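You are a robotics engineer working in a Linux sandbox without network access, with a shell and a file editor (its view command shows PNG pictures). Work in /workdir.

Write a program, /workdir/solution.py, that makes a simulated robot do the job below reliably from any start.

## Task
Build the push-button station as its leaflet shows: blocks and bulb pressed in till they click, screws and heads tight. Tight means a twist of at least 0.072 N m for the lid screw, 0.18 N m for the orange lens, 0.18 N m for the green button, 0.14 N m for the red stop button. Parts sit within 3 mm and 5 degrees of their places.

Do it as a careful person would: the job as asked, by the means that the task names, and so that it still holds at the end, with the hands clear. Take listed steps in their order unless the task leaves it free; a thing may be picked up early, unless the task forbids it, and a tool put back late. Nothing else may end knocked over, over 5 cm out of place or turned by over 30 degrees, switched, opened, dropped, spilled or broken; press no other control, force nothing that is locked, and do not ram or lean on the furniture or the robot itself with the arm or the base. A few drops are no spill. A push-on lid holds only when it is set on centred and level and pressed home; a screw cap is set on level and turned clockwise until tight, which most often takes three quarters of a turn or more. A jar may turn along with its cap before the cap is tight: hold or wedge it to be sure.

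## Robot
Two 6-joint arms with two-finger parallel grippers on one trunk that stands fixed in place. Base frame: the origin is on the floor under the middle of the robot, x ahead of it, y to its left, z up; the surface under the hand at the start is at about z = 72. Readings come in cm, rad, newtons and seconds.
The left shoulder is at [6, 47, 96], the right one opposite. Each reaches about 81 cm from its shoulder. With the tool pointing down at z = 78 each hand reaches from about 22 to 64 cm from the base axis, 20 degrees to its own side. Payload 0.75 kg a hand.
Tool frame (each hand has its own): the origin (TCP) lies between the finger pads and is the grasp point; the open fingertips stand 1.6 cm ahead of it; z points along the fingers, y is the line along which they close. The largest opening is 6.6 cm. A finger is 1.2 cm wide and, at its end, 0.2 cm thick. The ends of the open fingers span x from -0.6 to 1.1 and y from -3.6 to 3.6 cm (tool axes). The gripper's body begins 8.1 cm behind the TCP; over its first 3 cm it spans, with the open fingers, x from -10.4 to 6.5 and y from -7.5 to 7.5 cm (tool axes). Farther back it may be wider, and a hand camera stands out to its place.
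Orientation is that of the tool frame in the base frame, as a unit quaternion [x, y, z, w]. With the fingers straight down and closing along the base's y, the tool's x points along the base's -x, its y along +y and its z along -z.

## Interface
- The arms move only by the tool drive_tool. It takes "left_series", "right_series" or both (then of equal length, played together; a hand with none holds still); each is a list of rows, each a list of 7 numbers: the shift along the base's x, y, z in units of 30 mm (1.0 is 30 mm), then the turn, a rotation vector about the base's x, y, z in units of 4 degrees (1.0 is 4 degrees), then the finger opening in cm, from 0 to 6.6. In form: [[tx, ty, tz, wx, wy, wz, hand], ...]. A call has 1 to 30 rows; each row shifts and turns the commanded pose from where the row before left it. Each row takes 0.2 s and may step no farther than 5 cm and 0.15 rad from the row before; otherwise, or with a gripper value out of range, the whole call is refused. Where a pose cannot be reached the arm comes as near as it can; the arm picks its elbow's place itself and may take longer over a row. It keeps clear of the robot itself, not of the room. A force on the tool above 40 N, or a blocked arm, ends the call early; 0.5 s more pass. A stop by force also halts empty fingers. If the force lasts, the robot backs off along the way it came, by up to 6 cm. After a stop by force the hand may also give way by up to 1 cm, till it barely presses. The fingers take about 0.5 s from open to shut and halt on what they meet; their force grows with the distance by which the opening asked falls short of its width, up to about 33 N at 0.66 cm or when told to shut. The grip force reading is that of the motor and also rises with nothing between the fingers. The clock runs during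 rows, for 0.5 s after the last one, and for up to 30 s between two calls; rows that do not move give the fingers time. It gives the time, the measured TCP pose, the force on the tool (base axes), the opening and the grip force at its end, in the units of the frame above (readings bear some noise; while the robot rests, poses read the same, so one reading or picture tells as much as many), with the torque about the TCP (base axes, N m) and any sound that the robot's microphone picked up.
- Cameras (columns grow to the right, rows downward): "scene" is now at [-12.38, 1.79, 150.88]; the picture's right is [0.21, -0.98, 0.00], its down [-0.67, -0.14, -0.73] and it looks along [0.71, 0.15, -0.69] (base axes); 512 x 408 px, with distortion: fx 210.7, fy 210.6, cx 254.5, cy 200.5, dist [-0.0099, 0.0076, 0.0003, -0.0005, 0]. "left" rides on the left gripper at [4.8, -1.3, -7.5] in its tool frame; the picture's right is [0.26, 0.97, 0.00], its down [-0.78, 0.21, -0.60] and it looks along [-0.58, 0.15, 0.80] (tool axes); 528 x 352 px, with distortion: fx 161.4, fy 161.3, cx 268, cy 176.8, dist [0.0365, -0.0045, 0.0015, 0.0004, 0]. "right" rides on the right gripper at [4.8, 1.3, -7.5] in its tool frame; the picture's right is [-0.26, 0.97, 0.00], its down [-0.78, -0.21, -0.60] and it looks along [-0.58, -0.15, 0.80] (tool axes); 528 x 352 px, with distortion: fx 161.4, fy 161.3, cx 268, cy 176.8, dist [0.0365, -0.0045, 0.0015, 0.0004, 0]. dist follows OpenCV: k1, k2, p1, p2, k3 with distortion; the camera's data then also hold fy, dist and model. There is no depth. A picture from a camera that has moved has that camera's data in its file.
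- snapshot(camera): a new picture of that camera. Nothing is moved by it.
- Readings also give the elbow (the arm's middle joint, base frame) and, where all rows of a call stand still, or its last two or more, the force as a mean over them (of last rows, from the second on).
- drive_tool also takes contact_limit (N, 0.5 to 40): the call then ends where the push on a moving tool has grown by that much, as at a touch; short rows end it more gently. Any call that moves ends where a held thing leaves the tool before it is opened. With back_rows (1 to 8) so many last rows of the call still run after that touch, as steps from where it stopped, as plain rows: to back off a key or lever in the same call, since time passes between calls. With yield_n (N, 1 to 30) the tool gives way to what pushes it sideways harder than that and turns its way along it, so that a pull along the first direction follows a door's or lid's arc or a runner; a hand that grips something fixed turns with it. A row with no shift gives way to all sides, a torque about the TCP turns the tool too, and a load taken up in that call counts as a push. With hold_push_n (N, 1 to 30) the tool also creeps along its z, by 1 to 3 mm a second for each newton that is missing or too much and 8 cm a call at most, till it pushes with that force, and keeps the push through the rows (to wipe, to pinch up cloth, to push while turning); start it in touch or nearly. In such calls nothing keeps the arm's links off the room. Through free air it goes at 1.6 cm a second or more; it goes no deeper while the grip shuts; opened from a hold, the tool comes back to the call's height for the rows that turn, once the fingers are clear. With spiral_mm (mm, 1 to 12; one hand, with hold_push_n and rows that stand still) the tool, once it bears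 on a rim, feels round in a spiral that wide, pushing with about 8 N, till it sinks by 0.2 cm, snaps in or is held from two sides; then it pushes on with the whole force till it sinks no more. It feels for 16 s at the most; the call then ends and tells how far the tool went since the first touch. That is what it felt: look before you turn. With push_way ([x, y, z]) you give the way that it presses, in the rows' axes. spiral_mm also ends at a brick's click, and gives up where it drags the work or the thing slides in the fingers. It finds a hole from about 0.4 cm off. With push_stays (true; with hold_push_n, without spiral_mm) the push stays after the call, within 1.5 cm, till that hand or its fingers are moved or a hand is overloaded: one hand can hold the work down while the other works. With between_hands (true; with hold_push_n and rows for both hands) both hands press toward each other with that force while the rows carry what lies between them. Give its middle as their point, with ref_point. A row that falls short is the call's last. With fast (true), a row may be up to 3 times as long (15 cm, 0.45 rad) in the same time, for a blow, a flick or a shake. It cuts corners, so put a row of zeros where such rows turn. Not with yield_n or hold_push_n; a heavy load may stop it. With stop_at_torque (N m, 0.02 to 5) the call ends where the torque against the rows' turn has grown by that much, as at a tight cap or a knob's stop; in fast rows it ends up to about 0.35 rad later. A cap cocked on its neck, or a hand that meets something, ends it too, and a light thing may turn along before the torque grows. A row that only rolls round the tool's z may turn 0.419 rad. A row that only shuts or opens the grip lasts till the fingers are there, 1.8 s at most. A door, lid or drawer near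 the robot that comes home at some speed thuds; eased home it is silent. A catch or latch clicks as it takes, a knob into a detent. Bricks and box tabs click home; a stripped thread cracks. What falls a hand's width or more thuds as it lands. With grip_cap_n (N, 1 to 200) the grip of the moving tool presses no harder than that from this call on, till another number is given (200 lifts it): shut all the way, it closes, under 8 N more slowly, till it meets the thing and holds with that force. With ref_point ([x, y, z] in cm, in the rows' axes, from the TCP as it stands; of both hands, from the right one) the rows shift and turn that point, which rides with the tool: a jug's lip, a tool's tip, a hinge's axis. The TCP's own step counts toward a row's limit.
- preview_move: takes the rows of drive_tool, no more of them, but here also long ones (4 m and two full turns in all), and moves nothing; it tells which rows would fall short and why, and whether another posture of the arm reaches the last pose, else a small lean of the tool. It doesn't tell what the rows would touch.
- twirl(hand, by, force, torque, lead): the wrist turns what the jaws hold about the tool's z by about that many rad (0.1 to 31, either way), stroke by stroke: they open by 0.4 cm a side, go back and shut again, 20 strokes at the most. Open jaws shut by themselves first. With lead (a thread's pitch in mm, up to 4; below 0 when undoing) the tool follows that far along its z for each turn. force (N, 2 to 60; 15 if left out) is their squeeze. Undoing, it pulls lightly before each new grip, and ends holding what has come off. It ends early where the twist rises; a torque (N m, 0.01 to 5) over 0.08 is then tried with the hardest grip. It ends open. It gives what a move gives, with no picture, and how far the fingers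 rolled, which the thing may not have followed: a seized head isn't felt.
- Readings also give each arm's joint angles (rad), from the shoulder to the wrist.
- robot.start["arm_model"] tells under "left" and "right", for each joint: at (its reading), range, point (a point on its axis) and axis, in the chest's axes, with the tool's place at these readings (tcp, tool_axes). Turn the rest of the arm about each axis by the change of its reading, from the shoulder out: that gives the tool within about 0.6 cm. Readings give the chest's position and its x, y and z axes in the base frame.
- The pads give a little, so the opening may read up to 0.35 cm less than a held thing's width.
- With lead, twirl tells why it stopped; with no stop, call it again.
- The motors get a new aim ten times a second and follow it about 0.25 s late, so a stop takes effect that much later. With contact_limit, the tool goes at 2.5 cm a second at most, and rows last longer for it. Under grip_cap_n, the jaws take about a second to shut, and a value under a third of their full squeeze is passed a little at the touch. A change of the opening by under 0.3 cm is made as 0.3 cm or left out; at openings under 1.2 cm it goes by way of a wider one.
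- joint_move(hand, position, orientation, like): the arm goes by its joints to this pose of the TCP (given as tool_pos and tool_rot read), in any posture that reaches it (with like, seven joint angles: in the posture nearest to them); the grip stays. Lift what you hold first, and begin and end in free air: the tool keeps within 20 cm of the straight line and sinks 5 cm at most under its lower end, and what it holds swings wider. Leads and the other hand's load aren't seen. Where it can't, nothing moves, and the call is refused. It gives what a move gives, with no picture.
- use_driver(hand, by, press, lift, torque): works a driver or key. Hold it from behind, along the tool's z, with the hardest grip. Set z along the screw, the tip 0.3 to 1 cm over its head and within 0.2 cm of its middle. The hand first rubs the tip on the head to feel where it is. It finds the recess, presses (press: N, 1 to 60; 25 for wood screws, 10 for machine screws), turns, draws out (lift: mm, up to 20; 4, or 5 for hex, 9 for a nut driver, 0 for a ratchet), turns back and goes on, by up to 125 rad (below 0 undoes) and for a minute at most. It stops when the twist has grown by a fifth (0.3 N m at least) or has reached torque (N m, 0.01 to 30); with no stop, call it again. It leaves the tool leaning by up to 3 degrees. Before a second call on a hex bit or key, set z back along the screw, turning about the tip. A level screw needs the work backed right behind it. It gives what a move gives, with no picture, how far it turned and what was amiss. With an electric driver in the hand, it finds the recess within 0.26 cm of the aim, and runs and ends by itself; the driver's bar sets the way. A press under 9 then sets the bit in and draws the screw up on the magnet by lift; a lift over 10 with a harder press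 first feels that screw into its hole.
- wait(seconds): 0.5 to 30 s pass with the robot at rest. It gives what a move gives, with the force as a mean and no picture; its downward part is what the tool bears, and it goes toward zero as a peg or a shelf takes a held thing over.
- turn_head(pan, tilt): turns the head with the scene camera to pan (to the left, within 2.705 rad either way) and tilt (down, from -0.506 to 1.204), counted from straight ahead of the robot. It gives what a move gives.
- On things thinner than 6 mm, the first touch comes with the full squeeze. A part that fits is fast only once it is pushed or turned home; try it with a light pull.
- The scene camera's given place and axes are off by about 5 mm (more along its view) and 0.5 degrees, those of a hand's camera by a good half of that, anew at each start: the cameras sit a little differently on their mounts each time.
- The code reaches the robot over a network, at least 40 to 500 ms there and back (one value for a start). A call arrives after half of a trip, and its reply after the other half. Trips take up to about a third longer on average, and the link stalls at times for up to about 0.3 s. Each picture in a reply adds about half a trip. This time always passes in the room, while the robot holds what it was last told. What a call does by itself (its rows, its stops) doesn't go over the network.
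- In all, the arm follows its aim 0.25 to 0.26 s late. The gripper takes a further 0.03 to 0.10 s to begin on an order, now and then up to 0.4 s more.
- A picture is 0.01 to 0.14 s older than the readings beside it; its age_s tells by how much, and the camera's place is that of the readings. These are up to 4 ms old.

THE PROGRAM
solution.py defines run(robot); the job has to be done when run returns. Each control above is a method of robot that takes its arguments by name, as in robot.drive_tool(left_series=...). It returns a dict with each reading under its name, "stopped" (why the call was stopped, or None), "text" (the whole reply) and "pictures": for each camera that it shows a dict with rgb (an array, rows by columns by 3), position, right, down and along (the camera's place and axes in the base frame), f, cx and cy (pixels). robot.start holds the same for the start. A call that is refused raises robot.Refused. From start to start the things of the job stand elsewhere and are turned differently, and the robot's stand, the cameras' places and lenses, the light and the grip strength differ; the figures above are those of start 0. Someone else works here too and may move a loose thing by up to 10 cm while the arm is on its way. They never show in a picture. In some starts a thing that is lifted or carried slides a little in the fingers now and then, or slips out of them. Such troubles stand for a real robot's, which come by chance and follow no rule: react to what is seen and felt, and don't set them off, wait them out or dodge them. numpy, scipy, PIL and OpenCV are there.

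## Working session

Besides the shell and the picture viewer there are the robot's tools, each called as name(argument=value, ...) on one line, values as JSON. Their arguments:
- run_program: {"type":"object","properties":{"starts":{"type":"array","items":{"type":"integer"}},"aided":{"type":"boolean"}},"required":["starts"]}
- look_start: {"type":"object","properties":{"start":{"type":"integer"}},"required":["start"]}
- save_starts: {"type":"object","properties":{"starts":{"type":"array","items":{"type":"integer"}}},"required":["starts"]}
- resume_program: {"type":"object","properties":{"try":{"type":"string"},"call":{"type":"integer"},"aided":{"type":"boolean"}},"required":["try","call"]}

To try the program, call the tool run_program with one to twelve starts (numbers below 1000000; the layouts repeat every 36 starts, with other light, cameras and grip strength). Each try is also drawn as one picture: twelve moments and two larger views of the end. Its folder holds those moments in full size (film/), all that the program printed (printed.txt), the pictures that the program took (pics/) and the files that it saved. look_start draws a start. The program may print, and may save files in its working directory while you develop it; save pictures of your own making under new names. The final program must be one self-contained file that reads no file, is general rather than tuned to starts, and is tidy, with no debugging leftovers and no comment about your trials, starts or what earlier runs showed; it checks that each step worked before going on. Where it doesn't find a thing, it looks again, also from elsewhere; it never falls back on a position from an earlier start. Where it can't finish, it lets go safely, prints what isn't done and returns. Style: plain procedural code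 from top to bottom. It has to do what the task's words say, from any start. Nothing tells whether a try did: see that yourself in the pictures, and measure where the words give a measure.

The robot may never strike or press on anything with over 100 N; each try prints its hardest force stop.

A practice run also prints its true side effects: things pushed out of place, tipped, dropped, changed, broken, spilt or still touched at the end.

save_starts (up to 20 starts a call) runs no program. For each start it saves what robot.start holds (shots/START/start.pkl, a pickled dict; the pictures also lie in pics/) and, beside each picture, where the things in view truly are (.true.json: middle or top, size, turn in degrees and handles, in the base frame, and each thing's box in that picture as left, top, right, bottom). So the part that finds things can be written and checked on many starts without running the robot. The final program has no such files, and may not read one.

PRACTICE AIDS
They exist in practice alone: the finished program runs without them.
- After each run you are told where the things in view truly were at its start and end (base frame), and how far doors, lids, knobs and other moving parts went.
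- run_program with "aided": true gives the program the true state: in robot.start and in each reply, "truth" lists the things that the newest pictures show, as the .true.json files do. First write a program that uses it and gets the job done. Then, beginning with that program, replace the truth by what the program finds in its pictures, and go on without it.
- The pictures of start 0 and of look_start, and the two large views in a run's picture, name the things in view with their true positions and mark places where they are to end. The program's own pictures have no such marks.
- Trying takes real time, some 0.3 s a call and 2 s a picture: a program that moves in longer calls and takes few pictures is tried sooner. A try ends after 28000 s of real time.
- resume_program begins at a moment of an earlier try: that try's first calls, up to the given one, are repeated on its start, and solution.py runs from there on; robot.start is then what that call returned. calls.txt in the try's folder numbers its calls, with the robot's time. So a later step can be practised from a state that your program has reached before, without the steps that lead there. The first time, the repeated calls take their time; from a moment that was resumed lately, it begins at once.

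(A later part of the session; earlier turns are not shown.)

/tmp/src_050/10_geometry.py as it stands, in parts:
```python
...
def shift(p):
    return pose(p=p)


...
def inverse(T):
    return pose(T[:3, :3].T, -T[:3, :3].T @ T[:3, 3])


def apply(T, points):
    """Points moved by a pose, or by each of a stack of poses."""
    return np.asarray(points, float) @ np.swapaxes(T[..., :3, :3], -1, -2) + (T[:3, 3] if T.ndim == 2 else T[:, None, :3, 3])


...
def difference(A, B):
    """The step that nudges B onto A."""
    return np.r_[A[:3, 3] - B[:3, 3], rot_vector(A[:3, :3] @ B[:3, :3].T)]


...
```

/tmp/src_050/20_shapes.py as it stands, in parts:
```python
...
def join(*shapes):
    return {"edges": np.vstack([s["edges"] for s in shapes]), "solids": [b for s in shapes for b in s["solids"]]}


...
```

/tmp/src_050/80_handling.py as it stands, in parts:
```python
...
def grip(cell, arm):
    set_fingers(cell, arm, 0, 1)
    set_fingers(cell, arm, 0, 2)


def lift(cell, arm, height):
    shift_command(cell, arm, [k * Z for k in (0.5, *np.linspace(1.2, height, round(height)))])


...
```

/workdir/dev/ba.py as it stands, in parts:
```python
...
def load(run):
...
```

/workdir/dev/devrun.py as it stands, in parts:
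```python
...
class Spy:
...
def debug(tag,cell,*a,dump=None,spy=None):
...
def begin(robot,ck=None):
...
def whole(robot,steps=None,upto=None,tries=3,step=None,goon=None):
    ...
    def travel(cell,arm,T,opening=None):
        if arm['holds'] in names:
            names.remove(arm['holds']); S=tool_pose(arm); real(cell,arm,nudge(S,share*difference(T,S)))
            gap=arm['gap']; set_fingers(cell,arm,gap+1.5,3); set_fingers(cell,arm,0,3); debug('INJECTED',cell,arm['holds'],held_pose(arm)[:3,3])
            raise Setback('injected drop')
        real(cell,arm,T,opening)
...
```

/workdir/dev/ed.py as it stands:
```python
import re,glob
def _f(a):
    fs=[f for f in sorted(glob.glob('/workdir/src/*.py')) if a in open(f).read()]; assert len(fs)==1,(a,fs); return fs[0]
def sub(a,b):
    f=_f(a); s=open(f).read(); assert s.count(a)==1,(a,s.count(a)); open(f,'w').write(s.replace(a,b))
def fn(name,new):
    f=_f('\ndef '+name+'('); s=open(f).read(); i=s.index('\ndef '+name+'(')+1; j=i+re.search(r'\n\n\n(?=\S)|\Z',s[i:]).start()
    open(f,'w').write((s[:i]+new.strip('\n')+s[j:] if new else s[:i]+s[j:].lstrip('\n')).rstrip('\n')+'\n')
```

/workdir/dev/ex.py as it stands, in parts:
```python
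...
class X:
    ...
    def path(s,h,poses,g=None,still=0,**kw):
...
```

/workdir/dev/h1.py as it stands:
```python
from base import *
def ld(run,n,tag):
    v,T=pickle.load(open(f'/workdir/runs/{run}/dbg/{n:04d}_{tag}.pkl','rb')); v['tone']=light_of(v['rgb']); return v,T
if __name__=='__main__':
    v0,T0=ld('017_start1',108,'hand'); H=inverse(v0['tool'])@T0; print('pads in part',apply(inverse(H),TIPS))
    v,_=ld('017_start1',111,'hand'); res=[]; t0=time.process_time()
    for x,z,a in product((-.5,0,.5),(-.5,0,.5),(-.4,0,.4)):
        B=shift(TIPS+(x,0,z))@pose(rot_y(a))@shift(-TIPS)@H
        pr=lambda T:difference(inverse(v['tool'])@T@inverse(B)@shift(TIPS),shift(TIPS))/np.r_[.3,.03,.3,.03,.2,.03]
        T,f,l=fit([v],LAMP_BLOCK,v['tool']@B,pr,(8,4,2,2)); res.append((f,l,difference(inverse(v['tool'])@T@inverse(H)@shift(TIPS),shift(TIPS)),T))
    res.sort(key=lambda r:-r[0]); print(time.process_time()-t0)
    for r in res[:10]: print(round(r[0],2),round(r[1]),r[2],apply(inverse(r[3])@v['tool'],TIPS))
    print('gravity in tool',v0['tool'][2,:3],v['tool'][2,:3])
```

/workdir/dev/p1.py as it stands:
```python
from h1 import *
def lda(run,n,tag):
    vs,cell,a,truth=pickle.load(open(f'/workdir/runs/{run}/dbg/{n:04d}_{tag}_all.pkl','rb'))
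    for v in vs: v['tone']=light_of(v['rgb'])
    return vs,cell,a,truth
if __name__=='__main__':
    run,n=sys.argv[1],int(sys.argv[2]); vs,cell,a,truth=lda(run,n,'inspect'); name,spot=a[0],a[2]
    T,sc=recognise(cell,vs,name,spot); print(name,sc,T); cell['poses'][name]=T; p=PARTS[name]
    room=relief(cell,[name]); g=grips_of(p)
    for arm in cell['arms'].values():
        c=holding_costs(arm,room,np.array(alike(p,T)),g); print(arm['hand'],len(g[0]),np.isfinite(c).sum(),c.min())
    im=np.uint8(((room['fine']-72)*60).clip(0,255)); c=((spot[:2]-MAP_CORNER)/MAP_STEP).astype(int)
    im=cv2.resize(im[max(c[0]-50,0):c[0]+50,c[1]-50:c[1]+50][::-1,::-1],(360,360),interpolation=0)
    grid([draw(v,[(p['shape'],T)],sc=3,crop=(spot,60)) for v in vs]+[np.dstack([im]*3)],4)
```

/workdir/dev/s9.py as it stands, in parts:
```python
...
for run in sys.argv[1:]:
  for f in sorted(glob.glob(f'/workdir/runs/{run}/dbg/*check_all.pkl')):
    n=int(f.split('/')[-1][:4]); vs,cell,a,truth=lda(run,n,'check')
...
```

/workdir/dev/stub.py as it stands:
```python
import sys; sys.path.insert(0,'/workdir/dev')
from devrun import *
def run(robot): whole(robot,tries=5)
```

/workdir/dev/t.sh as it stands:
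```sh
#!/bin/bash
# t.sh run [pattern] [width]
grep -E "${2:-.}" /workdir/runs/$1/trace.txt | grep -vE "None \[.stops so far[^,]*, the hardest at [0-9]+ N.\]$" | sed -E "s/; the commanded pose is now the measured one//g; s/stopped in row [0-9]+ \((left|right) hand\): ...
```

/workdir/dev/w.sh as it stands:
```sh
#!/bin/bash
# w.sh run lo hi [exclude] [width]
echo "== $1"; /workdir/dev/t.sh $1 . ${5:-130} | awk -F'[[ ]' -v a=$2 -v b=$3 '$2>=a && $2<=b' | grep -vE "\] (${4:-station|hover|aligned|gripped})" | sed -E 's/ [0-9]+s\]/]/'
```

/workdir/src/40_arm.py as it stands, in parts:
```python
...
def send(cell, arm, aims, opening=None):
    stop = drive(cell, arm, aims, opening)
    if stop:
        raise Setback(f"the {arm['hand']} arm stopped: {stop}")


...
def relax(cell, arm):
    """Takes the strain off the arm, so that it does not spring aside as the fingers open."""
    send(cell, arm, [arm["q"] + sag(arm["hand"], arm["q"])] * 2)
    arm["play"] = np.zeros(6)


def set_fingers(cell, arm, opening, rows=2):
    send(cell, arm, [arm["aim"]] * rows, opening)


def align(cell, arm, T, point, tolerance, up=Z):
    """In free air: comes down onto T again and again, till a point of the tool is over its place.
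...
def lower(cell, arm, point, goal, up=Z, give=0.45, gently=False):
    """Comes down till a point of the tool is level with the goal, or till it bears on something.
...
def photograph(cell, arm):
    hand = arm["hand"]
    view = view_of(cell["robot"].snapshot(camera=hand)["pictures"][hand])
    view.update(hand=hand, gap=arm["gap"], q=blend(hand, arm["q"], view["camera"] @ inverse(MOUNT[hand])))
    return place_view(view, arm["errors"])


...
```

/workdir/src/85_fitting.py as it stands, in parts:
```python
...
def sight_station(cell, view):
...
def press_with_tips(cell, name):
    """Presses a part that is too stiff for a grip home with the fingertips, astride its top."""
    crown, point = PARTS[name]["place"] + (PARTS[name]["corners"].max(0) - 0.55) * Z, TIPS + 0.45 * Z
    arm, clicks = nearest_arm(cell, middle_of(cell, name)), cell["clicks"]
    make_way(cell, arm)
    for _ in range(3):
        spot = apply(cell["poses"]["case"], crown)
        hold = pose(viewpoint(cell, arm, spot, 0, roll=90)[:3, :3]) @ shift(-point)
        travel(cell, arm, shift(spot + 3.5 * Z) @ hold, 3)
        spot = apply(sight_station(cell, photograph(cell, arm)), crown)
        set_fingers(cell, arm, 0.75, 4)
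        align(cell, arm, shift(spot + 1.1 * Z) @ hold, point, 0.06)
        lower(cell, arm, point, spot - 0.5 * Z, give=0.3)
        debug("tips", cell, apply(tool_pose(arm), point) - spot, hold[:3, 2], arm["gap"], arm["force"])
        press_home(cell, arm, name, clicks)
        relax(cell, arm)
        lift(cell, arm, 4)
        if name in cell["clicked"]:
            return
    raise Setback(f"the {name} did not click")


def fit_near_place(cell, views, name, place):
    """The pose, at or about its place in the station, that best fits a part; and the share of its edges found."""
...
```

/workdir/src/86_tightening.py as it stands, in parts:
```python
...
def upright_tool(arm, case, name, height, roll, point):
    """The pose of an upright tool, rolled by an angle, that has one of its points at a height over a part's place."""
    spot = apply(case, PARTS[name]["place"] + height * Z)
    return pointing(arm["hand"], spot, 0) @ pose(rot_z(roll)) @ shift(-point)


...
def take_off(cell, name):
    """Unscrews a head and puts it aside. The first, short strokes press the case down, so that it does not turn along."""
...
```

resume_program(try="050_start83", call=293)

```text
start 83: the program ran to its end; ended at 674 s after 54 calls; force stops 0; side effects: none; picture: runs/054_start83/film.png
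truly, at the start (base frame, cm): station lid middle [38.8, 0.0, 74.8], turned -90.0 degrees; white legend plate middle [57.6, 38.2, 73.2], turned -149.0 degrees; black legend plate middle [31.8, 9.6, 73.3], turned -118.0 degrees; red legend plate middle [51.2, 40.4, 72.4], turned 27.0 degrees; white lamp block middle [37.2, 34.4, 73.8], turned 18.0 degrees; green switch block middle [66.0, 26.4, 72.9], turned -108.0 degrees; red switch block middle [59.0, 15.1, 73.8], turned 11.0 degrees; pilot bulb middle [41.4, 36.0, 73.5], turned -40.0 degrees; lid screw middle [47.3, -16.8, 74.9], turned -90.0 degrees; lid screw middle [47.3, -21.2, 74.9], turned -90.0 degrees; orange lens middle [46.4, -38.7, 73.8], turned -58.0 degrees; green button middle [32.9, -21.3, 73.8], turned -34.0 degrees; red stop button middle [30.1, 1.4, 74.3], turned -56.0 degrees; button kit board middle [46.3, 0.0, 73.6], turned -90.0 degrees; station case middle [50.3, 0.0, 74.8], turned -90.0 degrees; red screwdriver middle [55.3, -24.5, 74.4], turned 90.0 degrees
truly, at the end (base frame, cm): station lid middle [38.8, 0.0, 74.8], turned -90.0 degrees; black legend plate middle [31.8, 9.6, 73.3], turned -118.0 degrees; white lamp block middle [49.9, 4.8, 75.7], turned 91.0 degrees; green switch block middle [50.0, 0.2, 75.9], turned 91.0 degrees; red switch block middle [50.1, -4.4, 75.9], turned 90.0 degrees; pilot bulb middle [49.9, 4.9, 77.8], turned 102.0 degrees; lid screw middle [47.3, -16.8, 74.9], turned -90.0 degrees; lid screw middle [47.3, -21.2, 74.9], turned -90.0 degrees; orange lens middle [46.4, -38.7, 73.8], turned -58.0 degrees; green button middle [32.9, -21.3, 73.8], turned -34.0 degrees; red stop button middle [30.1, 1.4, 74.3], turned -56.0 degrees; station case middle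 [50.0, 0.2, 74.8], turned -89.0 degrees; button kit board middle [46.3, 0.0, 73.6], turned -90.0 degrees; button station leaflet middle [75.6, 0.0, 85.3], turned -88.0 degrees; red screwdriver middle [55.3, -24.5, 74.4], turned 90.0 degrees
True
['white lamp block', 'green switch block', 'red switch block', 'bulb']
[249 586s] RESUMED (95.69999999999999, '/workdir/runs/050_start83/ck/249.pkl', 249)
[261 607s] station 0.81 [-0.261  0.239 -0.031  0.005 -0.001  0.017]
[261 607s] station 0.842 [-0.298  0.196 -0.007 -0.001  0.004  0.014]
[261 607s] station 0.758 [-0.36   0.194 -0.032  0.     0.004  0.012]
[261 607s] check bulb 0.766 [ 0.002  0.055  0.397 -0.069 -0.045  0.001]
[264 611s] station 0.767 [-0.065  0.032 -0.044  0.002  0.003 -0.001]
[271 627s] tips [ 0.159 -0.1    1.173] [ 0.075 -0.072 -0.995] 0.73 [-0.3 -0.2  1.4]
[272 628s] press 8 [49.988  4.802 79.268] [ 2.3 -1.9 10.2]
[273 630s] press 12 [49.941  4.831 79.236] [-1.2  2.  10.3]
[274 631s] press 16 [49.887  4.834 79.229] [-1.2  1.7 16.7]
[275 632s] press 20 [49.897  4.819 79.225] [ 1.2  0.2 18.3]
[276 633s] press 24 [49.887  4.857 79.142] [ 1.1 -2.3 25.1]
[277 634s] press 28 [49.847  4.877 79.098] [ 1.4 -1.8 25.3]
[278 636s] press 32 [49.841  4.883 79.089] [ 2.2 -1.7 26.6]
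[279 637s] press 36 [49.838  4.869 79.125] [ 3.5 -1.8 34.8]
[285 644s] station 0.79 [ 0.033  0.011 -0.045  0.002  0.002  0.   ]
[294 662s] tips [ 0.073 -0.044  0.684] [ 0.075 -0.072 -0.995] 0.71 [ 0.9 -0.7  0.6]
[295 664s] press 8 [50.059  4.749 79.149] [ 0.7 -2.3 11.2]
[296 665s] press 12 [50.035  4.763 79.152] [ 1.8 -1.9 13.8]
[297 666s] press 16 [50.021  4.754 79.153] [-0.1 -0.6 16.7]
[298 667s] press 20 [50.015  4.753 79.145] [ 3.3 -2.7 21.3]
[299 668s] press 24 [50.002  4.749 79.143] [ 1.4 -2.6 22.6]
[300 670s] NOTE drive_tool None ['heard: snap']
[300 670s] press 28 [49.971  4.785 78.999] [ 3.7 -4.8 30.2]
```

```bash
cd /workdir/dev; python - <<'E'
from ed import *
sub('lower(cell, arm, point, spot - 0.5 * Z, give=0.3)','lower(cell, arm, point, spot - 0.5 * Z)')
E
cd ..; cat > solution.py <<'E'
import sys; sys.path.insert(0,'/workdir/dev')
from devrun import *
import devrun
def run(robot):
    cell=pickle.load(open('/workdir/runs/050_start77/dbg/1603_check_all.pkl','rb'))[1]; cell['robot']=Spy(robot,1603)
    devrun.begin=lambda r:cell
    try: take_off(cell,'red stop button')
    except Setback as e: debug('SETBACK',cell,e)
    whole(robot,tries=4)
E
```

```text
(no output)
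```

resume_program(try="050_start77", call=1603, aided=true)

```text
start 77: the program ran to its end; ended at 3410 s after 367 calls; force stops 0; side effects: none; picture: runs/055_start77/film.png
truly, at the start (base frame, cm): station lid middle [38.8, -5.0, 74.8], turned -90.0 degrees; white legend plate middle [57.1, 36.5, 72.4], turned -85.0 degrees; black legend plate middle [34.8, 8.4, 73.3], turned 160.0 degrees; red legend plate middle [44.4, 32.3, 73.2], turned 88.0 degrees; white lamp block middle [40.2, -20.4, 73.8], turned 157.0 degrees; green switch block middle [64.4, 14.2, 73.4], turned -9.0 degrees; red switch block middle [62.5, 28.3, 73.8], turned 17.0 degrees; pilot bulb middle [51.1, 8.7, 73.5], turned -103.0 degrees; lid screw middle [47.3, -21.8, 74.9], turned -90.0 degrees; lid screw middle [47.3, -26.2, 74.9], turned -90.0 degrees; orange lens middle [43.9, -49.8, 73.4], turned 180.0 degrees; green button middle [34.9, -19.7, 73.8], turned -53.0 degrees; red stop button middle [33.2, -40.0, 74.3], turned -165.0 degrees; red screwdriver middle [55.3, -29.5, 74.4], turned 90.0 degrees; button kit board middle [46.3, -5.0, 73.6], turned -90.0 degrees; station case middle [50.3, -5.0, 74.8], turned -90.0 degrees
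truly, at the end (base frame, cm): station lid middle [50.4, -4.7, 78.3], turned -91.0 degrees; white legend plate middle [49.9, -0.1, 79.7], turned -92.0 degrees; black legend plate middle [49.8, -4.6, 79.7], turned -92.0 degrees; red legend plate middle [49.7, -9.2, 79.8], turned -98.0 degrees; lid screw middle [50.2, -12.5, 77.7], turned -103.0 degrees; orange lens middle [50.6, -0.1, 80.8], turned 150.0 degrees; green button middle [50.4, -4.7, 80.4], turned -82.0 degrees; red stop button middle [50.3, -9.3, 81.1], turned -8.0 degrees; red screwdriver middle [55.1, -29.6, 74.4], turned 90.0 degrees
```

```bash
cd /workdir; dev/w.sh 055_start77 0 9999 "station|hover|aligned|hand|slide|the torque" 150 | head -70
```

```text
== 055_start77
[1614] gripped [-.056 .01 .013] [1.4 1. 20.1] 3.63
[1616] turned red stop button 2 inf -.82 [.3 2.8 14.] 3.63 [(81.1, 83.0)]
[1629] gripped [.019 -.009 .141] [1.5 1.7 17.4] 3.63
[1631] turned red stop button 2 inf -.79 [1. 2. 13.] 3.63 [(81.1, 84.0)]
[1644] gripped [-.039 .016 .02] [1.2 -.2 18.8] 3.63
[1646] turned red stop button 2 inf -.8 [1.2 2.7 15.1] 3.63 [(81.1, 84.0)]
[1659] gripped [-.124 .003 .062] [.26 -.65 6.46] 3.65
[1660] the held thing left the tool [' the held thing left the tool']
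[1661] turned red stop button 1 inf .03 [.2 -.6 .] .0 [(81.3, 84.0)]
[1667] SETBACK the case is not where it was
[1667] CHECKPOINT screw the red stop button on tight cpu 3 real 2905
[1759] survey .118
[1851] survey .62
[1860] check red stop button .654 [-.077 .083 .077 .041 .04 .012]
[1869] gripped [-.086 .005 -.017] [-.73 -.95 7.14] 3.63
[1871] turned red stop button .112 .022 -.34 [.4 1.4 .4] 3.64 [(81.1, 84.0)]
[1884] gripped [-.031 -.018 .067] [-.29 .35 8.22] 3.63
[1886] turned red stop button .175 .026 -.46 [.2 .1 -2.8] 3.64 [(81.1, 84.0)]
[1898] check red stop button .634 [-.067 .109 .089 .055 .029 .007]
[1907] check red plate .461 [-.026 -.004 -.008 .027 -.004 -.11]
[1907] CHECKPOINT slide the case to the middle cpu 19 real 3168
[1925] casegrip right .052 5.8 [-.065 .161 -.985] [-.014 -.052 -.081 -.005 .002 -.011]
[1935] slid [.145 -.233 .015 -.002 .003 -.01] [.051 .563 . . . -.002]
[1935] CHECKPOINT push the case back cpu 20 real 3214
[1953] casegrip right .024 5.8 [. .173 -.985] [-.008 -.04 -.082 -.009 -. -.008]
[1966] slid [.286 -.09 .078 -.002 .002 -.01] [.044 -.409 . . . .002]
[1970] CHECKPOINT end cpu 21 real 3280
```

```bash
cd /workdir; for s in 73 78 79; do dev/t.sh 050_start$s "CHECKPOINT slide the case to the middle"; done; for s in 72 73 75 78 79 80 83; do dev/t.sh 050_start$s "turned (left|right) screw .10|again|confirm" 150 | grep -v " inf " | sed -E 's/^\[[0-9]+ [0-9]+s\] //; s/\[[^(][^]]*\] //g; s/ (left|right) screw//' | paste -sd';'; done; cat > solution.py <<'E'
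import sys; sys.path.insert(0,'/workdir/dev')
from devrun import *
def probe(cell,name,way=1,n=12):
    arm=cell['arms']['right']; _,height,width=THREADS[name]; hold=name,height+FINGER_TIP,0,PAD_X*X
    travel(cell,arm,shift(3*Z)@upright_tool(arm,cell['poses']['case'],*hold),width+1.2)
    T=upright_tool(arm,sight_station(cell,photograph(cell,arm)),*hold)
    align(cell,arm,shift(0.4*Z)@T,TIPS,0.07); lower(cell,arm,TIPS,apply(T,TIPS),give=0.3); grip(cell,arm)
    q0=arm['q'][5]; out=[]
    for k in range(n):
        r=cell['robot']; r.snapshot(camera='right')
        out.append('%.0f:%.2f:%s'%(np.degrees(arm['q'][5]-q0),arm['moment'][2],[int(t['yaw']) for t in r.last['truth'] if t['name']==name]))
        if abs(arm['moment'][2])>0.5: break
        send(cell,arm,[arm['aim']+way*0.022*np.eye(6)[5]]*2)
    print(name,way,' '.join(out)); relax(cell,arm); set_fingers(cell,arm,width+1.2,3); lift(cell,arm,3.2)
def run(robot):
    cell=begin(robot)
    for name in HEADS: probe(cell,name,1,16)
    probe(cell,'green button',-1,16)
E
cp solution.py dev/probe.py
```

```text
[1599 2792s] CHECKPOINT slide the case to the middle cpu 122 real 3297
[1696 3001s] CHECKPOINT slide the case to the middle cpu 125 real 3579
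[1457 2707s] CHECKPOINT slide the case to the middle cpu 116 real 3327
it sank and bears again, or is held from two sides ['the left tool went since the first touch: [-.03, .03, -.02]';it sank and bears again, or is held from two sides ['the left tool went since the first touch: [-.12, .11, -.18]';it sank and bears again, or is held from two sides ['the left tool went since the first touch: [-.19, .29, -.3]';again .0;confirm .13 .153 -.05 [(77.7, 18.0)];again .0;confirm .13 .147 -.02 [(77.7, 8.0)]
again .02;confirm .13 .11 -.04 [(77.7, 20.0)];again -.03;confirm .13 .124 -.06 [(77.7, 10.0)]
it sank and bears again, or is held from two sides ['the left tool went since the first touch: [.02, -.02, -.35]';again -.04;confirm .13 .112 -.03 [(77.7, 25.0)];again .06;confirm .13 .115 -.03 [(77.7, 1.0)]
it sank and bears again, or is held from two sides ['the left tool went since the first touch: [-.08, .16, -.3]';again -.02;confirm .13 .143 -.03 [(77.7, -6.0)];again -.05;confirm .13 .111 -.06 [(77.7, 3.0)]
again .0;confirm .13 .115 -.06 [(77.7, -15.0)];again -.01;confirm .13 .131 -.03 [(77.7, -7.0)]
again -.01;confirm .13 .08 -.06 [(77.7, 2.0)];again -.07;confirm .13 .127 -.09 [(77.7, -21.0)]
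again -.01;confirm .13 .089 -.07 [(77.7, -1.0)];again -.02;confirm .13 .114 -.03 [(77.7, .0)]
```

resume_program(try="050_start78", call=1696, aided=true)

```text
start 78: the program ran to its end; ended at 3128 s after 149 calls; force stops 0; side effects: none; picture: runs/056_start78/film.png
truly, at the start (base frame, cm): station lid middle [34.2, 8.2, 74.8], turned 104.0 degrees; white legend plate middle [58.2, 35.7, 73.4], turned -179.0 degrees; black legend plate middle [33.6, 21.9, 73.3], turned 130.0 degrees; red legend plate middle [46.3, 38.3, 72.9], turned 88.0 degrees; white lamp block middle [30.0, -11.0, 73.8], turned 126.0 degrees; green switch block middle [58.6, 14.0, 73.8], turned 77.0 degrees; red switch block middle [61.2, 9.6, 73.8], turned -8.0 degrees; pilot bulb middle [31.0, -5.6, 73.5], turned -25.0 degrees; lid screw middle [47.3, -16.8, 74.9], turned -90.0 degrees; lid screw middle [47.3, -21.2, 74.9], turned -90.0 degrees; orange lens middle [40.4, -15.4, 74.2], turned -74.0 degrees; green button middle [30.9, -26.9, 73.8], turned 63.0 degrees; red stop button middle [31.9, -18.2, 74.3], turned -168.0 degrees; red screwdriver middle [55.3, -24.5, 74.4], turned 90.0 degrees; button kit board middle [46.3, 0.0, 73.6], turned -90.0 degrees; station case middle [50.3, 0.0, 74.8], turned -90.0 degrees
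truly, at the end (base frame, cm): station lid middle [37.0, -11.9, 78.3], turned -90.0 degrees; white legend plate middle [36.4, -7.3, 79.7], turned -91.0 degrees; black legend plate middle [36.4, -11.9, 79.7], turned -89.0 degrees; red legend plate middle [36.4, -16.9, 79.7], turned -89.0 degrees; white lamp block middle [37.1, -7.3, 75.7], turned 90.0 degrees; green switch block middle [37.1, -11.9, 75.9], turned 90.0 degrees; red switch block middle [37.0, -16.5, 75.9], turned 89.0 degrees; pilot bulb middle [37.1, -7.3, 77.7], turned 96.0 degrees; lid screw middle [37.0, -19.7, 77.7], turned -96.0 degrees; lid screw middle [37.1, -4.1, 77.7], turned -87.0 degrees; orange lens middle [37.1, -7.3, 80.8], turned -67.0 degrees; green button middle [37.0, -11.9, 80.4], turned 33.0 degrees; red stop button middle [37.0, -16.5, 81.0], turned 173.0 degrees; station case middle [37.1, -11.9, 74.8], turned -90.0 degrees; button kit board middle [46.3, -0.2, 73.6], turned -90.0 degrees; red screwdriver middle [55.5, -24.6, 74.4], turned 90.0 degrees
green button 1 0:0.02:[38] 1:0.33:[38] 1:0.33:[37] 3:0.43:[35] 4:0.45:[34] 5:0.45:[33] 6:0.50:[32] 8:0.47:[32] 9:0.48:[32] 10:0.50:[32] 11:0.48:[31] 13:0.48:[31] 14:0.38:[31] 15:0.43:[31] 16:0.45:[31] 18:0.36:[30]
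orange lens 1 0:0.00:[-66] 0:0.32:[-66] 2:0.30:[-66] 3:0.31:[-66] 5:0.31:[-66] 6:0.26:[-66] 7:0.31:[-66] 9:0.23:[-66] 9:0.18:[-66] 11:0.22:[-66] 12:0.30:[-66] 13:0.32:[-67] 14:0.36:[-67] 15:0.43:[-67] 17:0.53:[-67]
red stop button 1 0:-0.09:[173] 0:0.38:[173] 1:0.74:[173]
green button -1 0:-0.05:[30] -0:-0.42:[30] -1:-0.49:[31] -3:-0.44:[31] -4:-0.41:[31] -6:-0.41:[31] -7:-0.38:[31] -8:-0.40:[31] -10:-0.37:[32] -11:-0.34:[32] -12:-0.34:[32] -13:-0.28:[32] -14:-0.32:[32] -16:-0.29:[32] -17:-0.32:[32] -18:-0.41:[33]
```

```bash
cd /workdir/dev; python - <<'E'
from p1 import *
for n in (1508,1547,1597,1603):
    vs,cell,a,truth=lda('050_start77',n,'check'); place=cell['fitted']['red plate']
    if n==1547: cell['poses']['red stop button']=cell['poses']['case']@shift(PARTS['red stop button']['place'])@shift(0.3*Z)
    T,f=fit_near_place(cell,vs,'red plate',place); print(n,f,difference(inverse(cell['poses']['case'])@T,place),truth['red legend plate'],truth['station lid']['yaw'],truth['red stop button'])
import re,collections
for run in sorted(glob.glob('/workdir/runs/050_*')):
    out=[]
    for f in sorted(glob.glob(run+'/dbg/*check_all.pkl')):
        n=int(os.path.basename(f)[:4])
        if n<900: continue
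        vs,cell,a,truth=pickle.load(open(f,'rb')); name=a[0]
        pl=dict(zip(HEADS,PLATES)).get(name,name)
        if pl in PLATES:
            t=truth[pl.replace(' ',' legend ')]; out.append('%s%s:%d/%s'%(pl[0],'h' if name in HEADS else '',t['yaw']-truth['station lid']['yaw'],t.get('tilt','')))
    print(run[-2:],' '.join(out))
E
```

```text
1508 0.7027442957944551 [ 0.001  0.023 -0.024  0.02   0.019 -0.014] {'name': 'red legend plate', 'centre': [36.6, -18.3, 79.7], 'size': [3.1, 4.5, 0.9], 'yaw': -88.0, 'tilt': 0, 'foot_top_z': [79.3, 80.2]} -87.0 {'name': 'red stop button', 'centre': [33.1, -40.1, 74.3], 'size': [3.8, 3.8, 2.9], 'yaw': -165.0, 'tilt': 0, 'foot_top_z': [72.9, 75.8]}
1547 0.5803395010494536 [ 0.028 -0.02  -0.024 -0.018 -0.028 -0.006] {'name': 'red legend plate', 'centre': [36.6, -18.3, 79.7], 'size': [3.1, 4.5, 0.9], 'yaw': -88.0, 'tilt': 0, 'foot_top_z': [79.3, 80.2]} -87.0 {'name': 'red stop button', 'centre': [37.3, -18.3, 81.3], 'size': [3.8, 3.8, 2.9], 'yaw': -133.0, 'tilt': 0, 'foot_top_z': [79.8, 82.7]}
1597 0.5343869043510744 [-0.016 -0.006  0.001  0.048  0.022 -0.134] {'name': 'red legend plate', 'centre': [36.2, -18.6, 79.8], 'size': [3.1, 4.5, 0.9], 'yaw': -96.0, 'tilt': 3, 'foot_top_z': [79.2, 80.4]} -88.0 {'name': 'red stop button', 'centre': [36.9, -18.6, 81.1], 'size': [3.8, 3.8, 2.9], 'yaw': -5.0, 'tilt': 0, 'foot_top_z': [79.6, 82.5]}
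1603 0.47716145890477907 [-0.047 -0.031  0.045  0.031  0.028 -0.148] {'name': 'red legend plate', 'centre': [36.2, -18.6, 79.8], 'size': [3.1, 4.5, 0.9], 'yaw': -96.0, 'tilt': 3, 'foot_top_z': [79.2, 80.4]} -88.0 {'name': 'red stop button', 'centre': [36.9, -18.6, 81.1], 'size': [3.8, 3.8, 2.9], 'yaw': -5.0, 'tilt': 0, 'foot_top_z': [79.6, 82.5]}
72 b:2/0 w:0/0 r:0/0 b:1/0 bh:1/0 bh:1/0 b:1/0 w:0/0 wh:0/0 wh:0/0 w:0/0 r:0/0 rh:0/0 rh:0/0 r:0/0
73 b:1/0 w:1/0 r:1/0 b:1/0 bh:1/0 bh:1/0 b:1/0 w:1/0 wh:1/0 wh:-1/0 w:-1/0 r:1/0 rh:1/0 rh:0/0 r:0/0
74 b:-2/0 w:0/0 r:0/0 b:69/180 b:69/180
75 b:1/0 w:0/0 r:1/0 b:0/0 bh:0/0 bh:1/0 b:1/0 w:0/0 wh:0/0 wh:-1/0 w:-1/0 r:1/0 rh:2/0 rh:1/0 r:1/0
76 
77 b:0/0 w:0/0 r:0/0 b:0/0 bh:0/0 bh:0/0 b:0/0 w:0/0 wh:0/0 wh:0/0 w:0/0 r:-1/0 rh:-1/0 rh:-8/3 r:-8/3
78 b:1/0 w:0/0 r:2/0 b:1/0 bh:1/0 bh:1/0 b:1/0 w:0/0 wh:0/0 wh:0/0 w:0/0 r:1/0 rh:1/0 rh:1/1 r:1/1
79 b:1/0 w:-1/0 r:-1/0 b:1/0 bh:1/0 bh:1/0 b:1/0 w:-1/0 wh:-1/0 wh:-1/0 w:-1/0 r:-1/0 rh:-1/0 rh:0/0 r:0/0
80 b:1/0 w:-1/0 r:-2/0 b:13/5 b:13/5 b:1/0 bh:2/0 bh:1/0 b:1/0 w:-1/0 wh:-1/0 wh:-1/0 w:-1/0 r:1/0 rh:1/0 rh:2/0 r:2/0
81 
82 
83 b:1/0 w:-1/0 r:-1/4 r:-1/4 r:-1/4 r:-1/4 r:0/0 b:1/0 bh:1/0 bh:1/0 b:1/0 w:-1/0 wh:-1/0 wh:0/0 w:0/0 r:-1/0 rh:1/0 rh:1/0 r:1/0
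```

```bash
cd /workdir; grep -l "turned under" runs/*/trace.txt runs/*/printed.txt 2>/dev/null; grep -lE "\] turned [a-z ]+ 1 " runs/*/trace.txt; dev/w.sh 050_start83 1405 1500 "station|hover|aligned|hand" 140;  dev/w.sh 050_start80 1000 1200 "station|hover|aligned|hand|grip|inspect" 140
```

```text
runs/042_start16/trace.txt
runs/042_start16/trace.txt
runs/050_start77/trace.txt
runs/055_start77/trace.txt
== 050_start83
[1413] grip 2.99 3.06 [.01 -.068 .007 .012 -.009 -.001]
[1425] lower .356 [.025 .003 .624 .001 -.003 -.001] [.4 -.4 1.8]
[1429] settled red plate [.06 .006 .179 .005 -.008 .] [-1.7 -1.7 6.6]
[1438] check red plate .783 [-.015 .039 .126 .057 .003 -.025]
[1445] check red plate .812 [-.003 .035 .101 .075 .001 -.024]
[1445] SETBACK the red plate does not sit in its place
[1455] inspect red plate .576 [36.867 -18.074 79.761]
[1455] PLAN red plate right True 3.06 [-.009 .055 -.998] [. . -1.]
[1463] grip 3.0 3.06 [.033 .018 -.03 .002 -.005 -.002]
[1474] lower .376 [-.025 -.002 .604 .005 -.005 -.] [-.3 -.1 .9]
[1478] settled red plate [.117 -.024 .065 -. -.026 -.004] [.2 -1.9 4.2]
[1487] check red plate .78 [-.019 .048 .118 .053 .009 -.018]
[1494] check red plate .807 [-.004 .046 .112 .071 .002 -.023]
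[1494] SETBACK the red plate does not sit in its place
== 050_start80
[1018] lower .388 [.001 .002 .592 .006 -.005 .] [.6 .7 .9]
[1023] settled black plate [. . .208 . -. .] [-.4 -.8 8.9]
[1032] check black plate .613 [-.005 -.013 .024 .042 .017 .025]
[1032] CHECKPOINT fit the white plate cpu 89 real 2202
[1039] PLAN white plate left True 3.06 [-.172 -.024 -.985] [.174 -. -.985]
[1067] lower .388 [-.011 -.018 .592 -.001 -.025 -.016] [.2 .2 1.4]
[1071] settled white plate [.055 -.008 .378 -.001 -.076 -.014] [-1.9 -1.4 8.4]
[1080] check white plate .817 [.043 -.006 .047 .008 .005 -.013]
[1080] CHECKPOINT fit the red plate cpu 94 real 2285
[1087] PLAN red plate left True 1.13 [. -.498 -.867] [-.001 -.5 -.866]
[1109] lower .53 [-.034 .058 .45 .013 -.004 -.011] [.5 1.3 .7]
[1114] settled red plate [.03 -.046 .034 .006 -.005 -.029] [-.4 1.7 2.8]
[1123] check red plate .789 [.006 -.025 .013 .003 .014 -.022]
[1123] CHECKPOINT screw the green button on tight cpu 99 real 2363
[1130] check black plate .579 [-.005 -.012 .113 -.023 .011 .227]
[1137] check black plate .635 [-.022 .002 .109 -.073 .016 .229]
[1144] PLAN black plate right True 3.06 [-.003 -.048 -.999] [. . -1.]
[1166] lower .342 [-.028 -.001 .638 .006 .001 -.002] [.5 1.2 1.]
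[1171] settled black plate [-.081 .019 .271 .013 .004 -.003] [-.2 -.3 5.5]
[1180] check black plate .604 [.018 .012 .016 .035 .009 .022]
[1186] PLAN green button right True 3.0 [-.17 -.034 -.985] [-.151 -.087 -.985]
```

```bash
cd /workdir; cp /tmp/src_050/86_tightening.py src/; cp dev/stub.py solution.py; python dev/build.py /tmp/built.py; python -m pyflakes /tmp/built.py 2>&1 | head; df -h /workdir | tail -1
```

```text
unused globals []
2320 lines; longest 137
python3.13: No module named pyflakes
/dev/vda        252G   31G   51G  39% /
```

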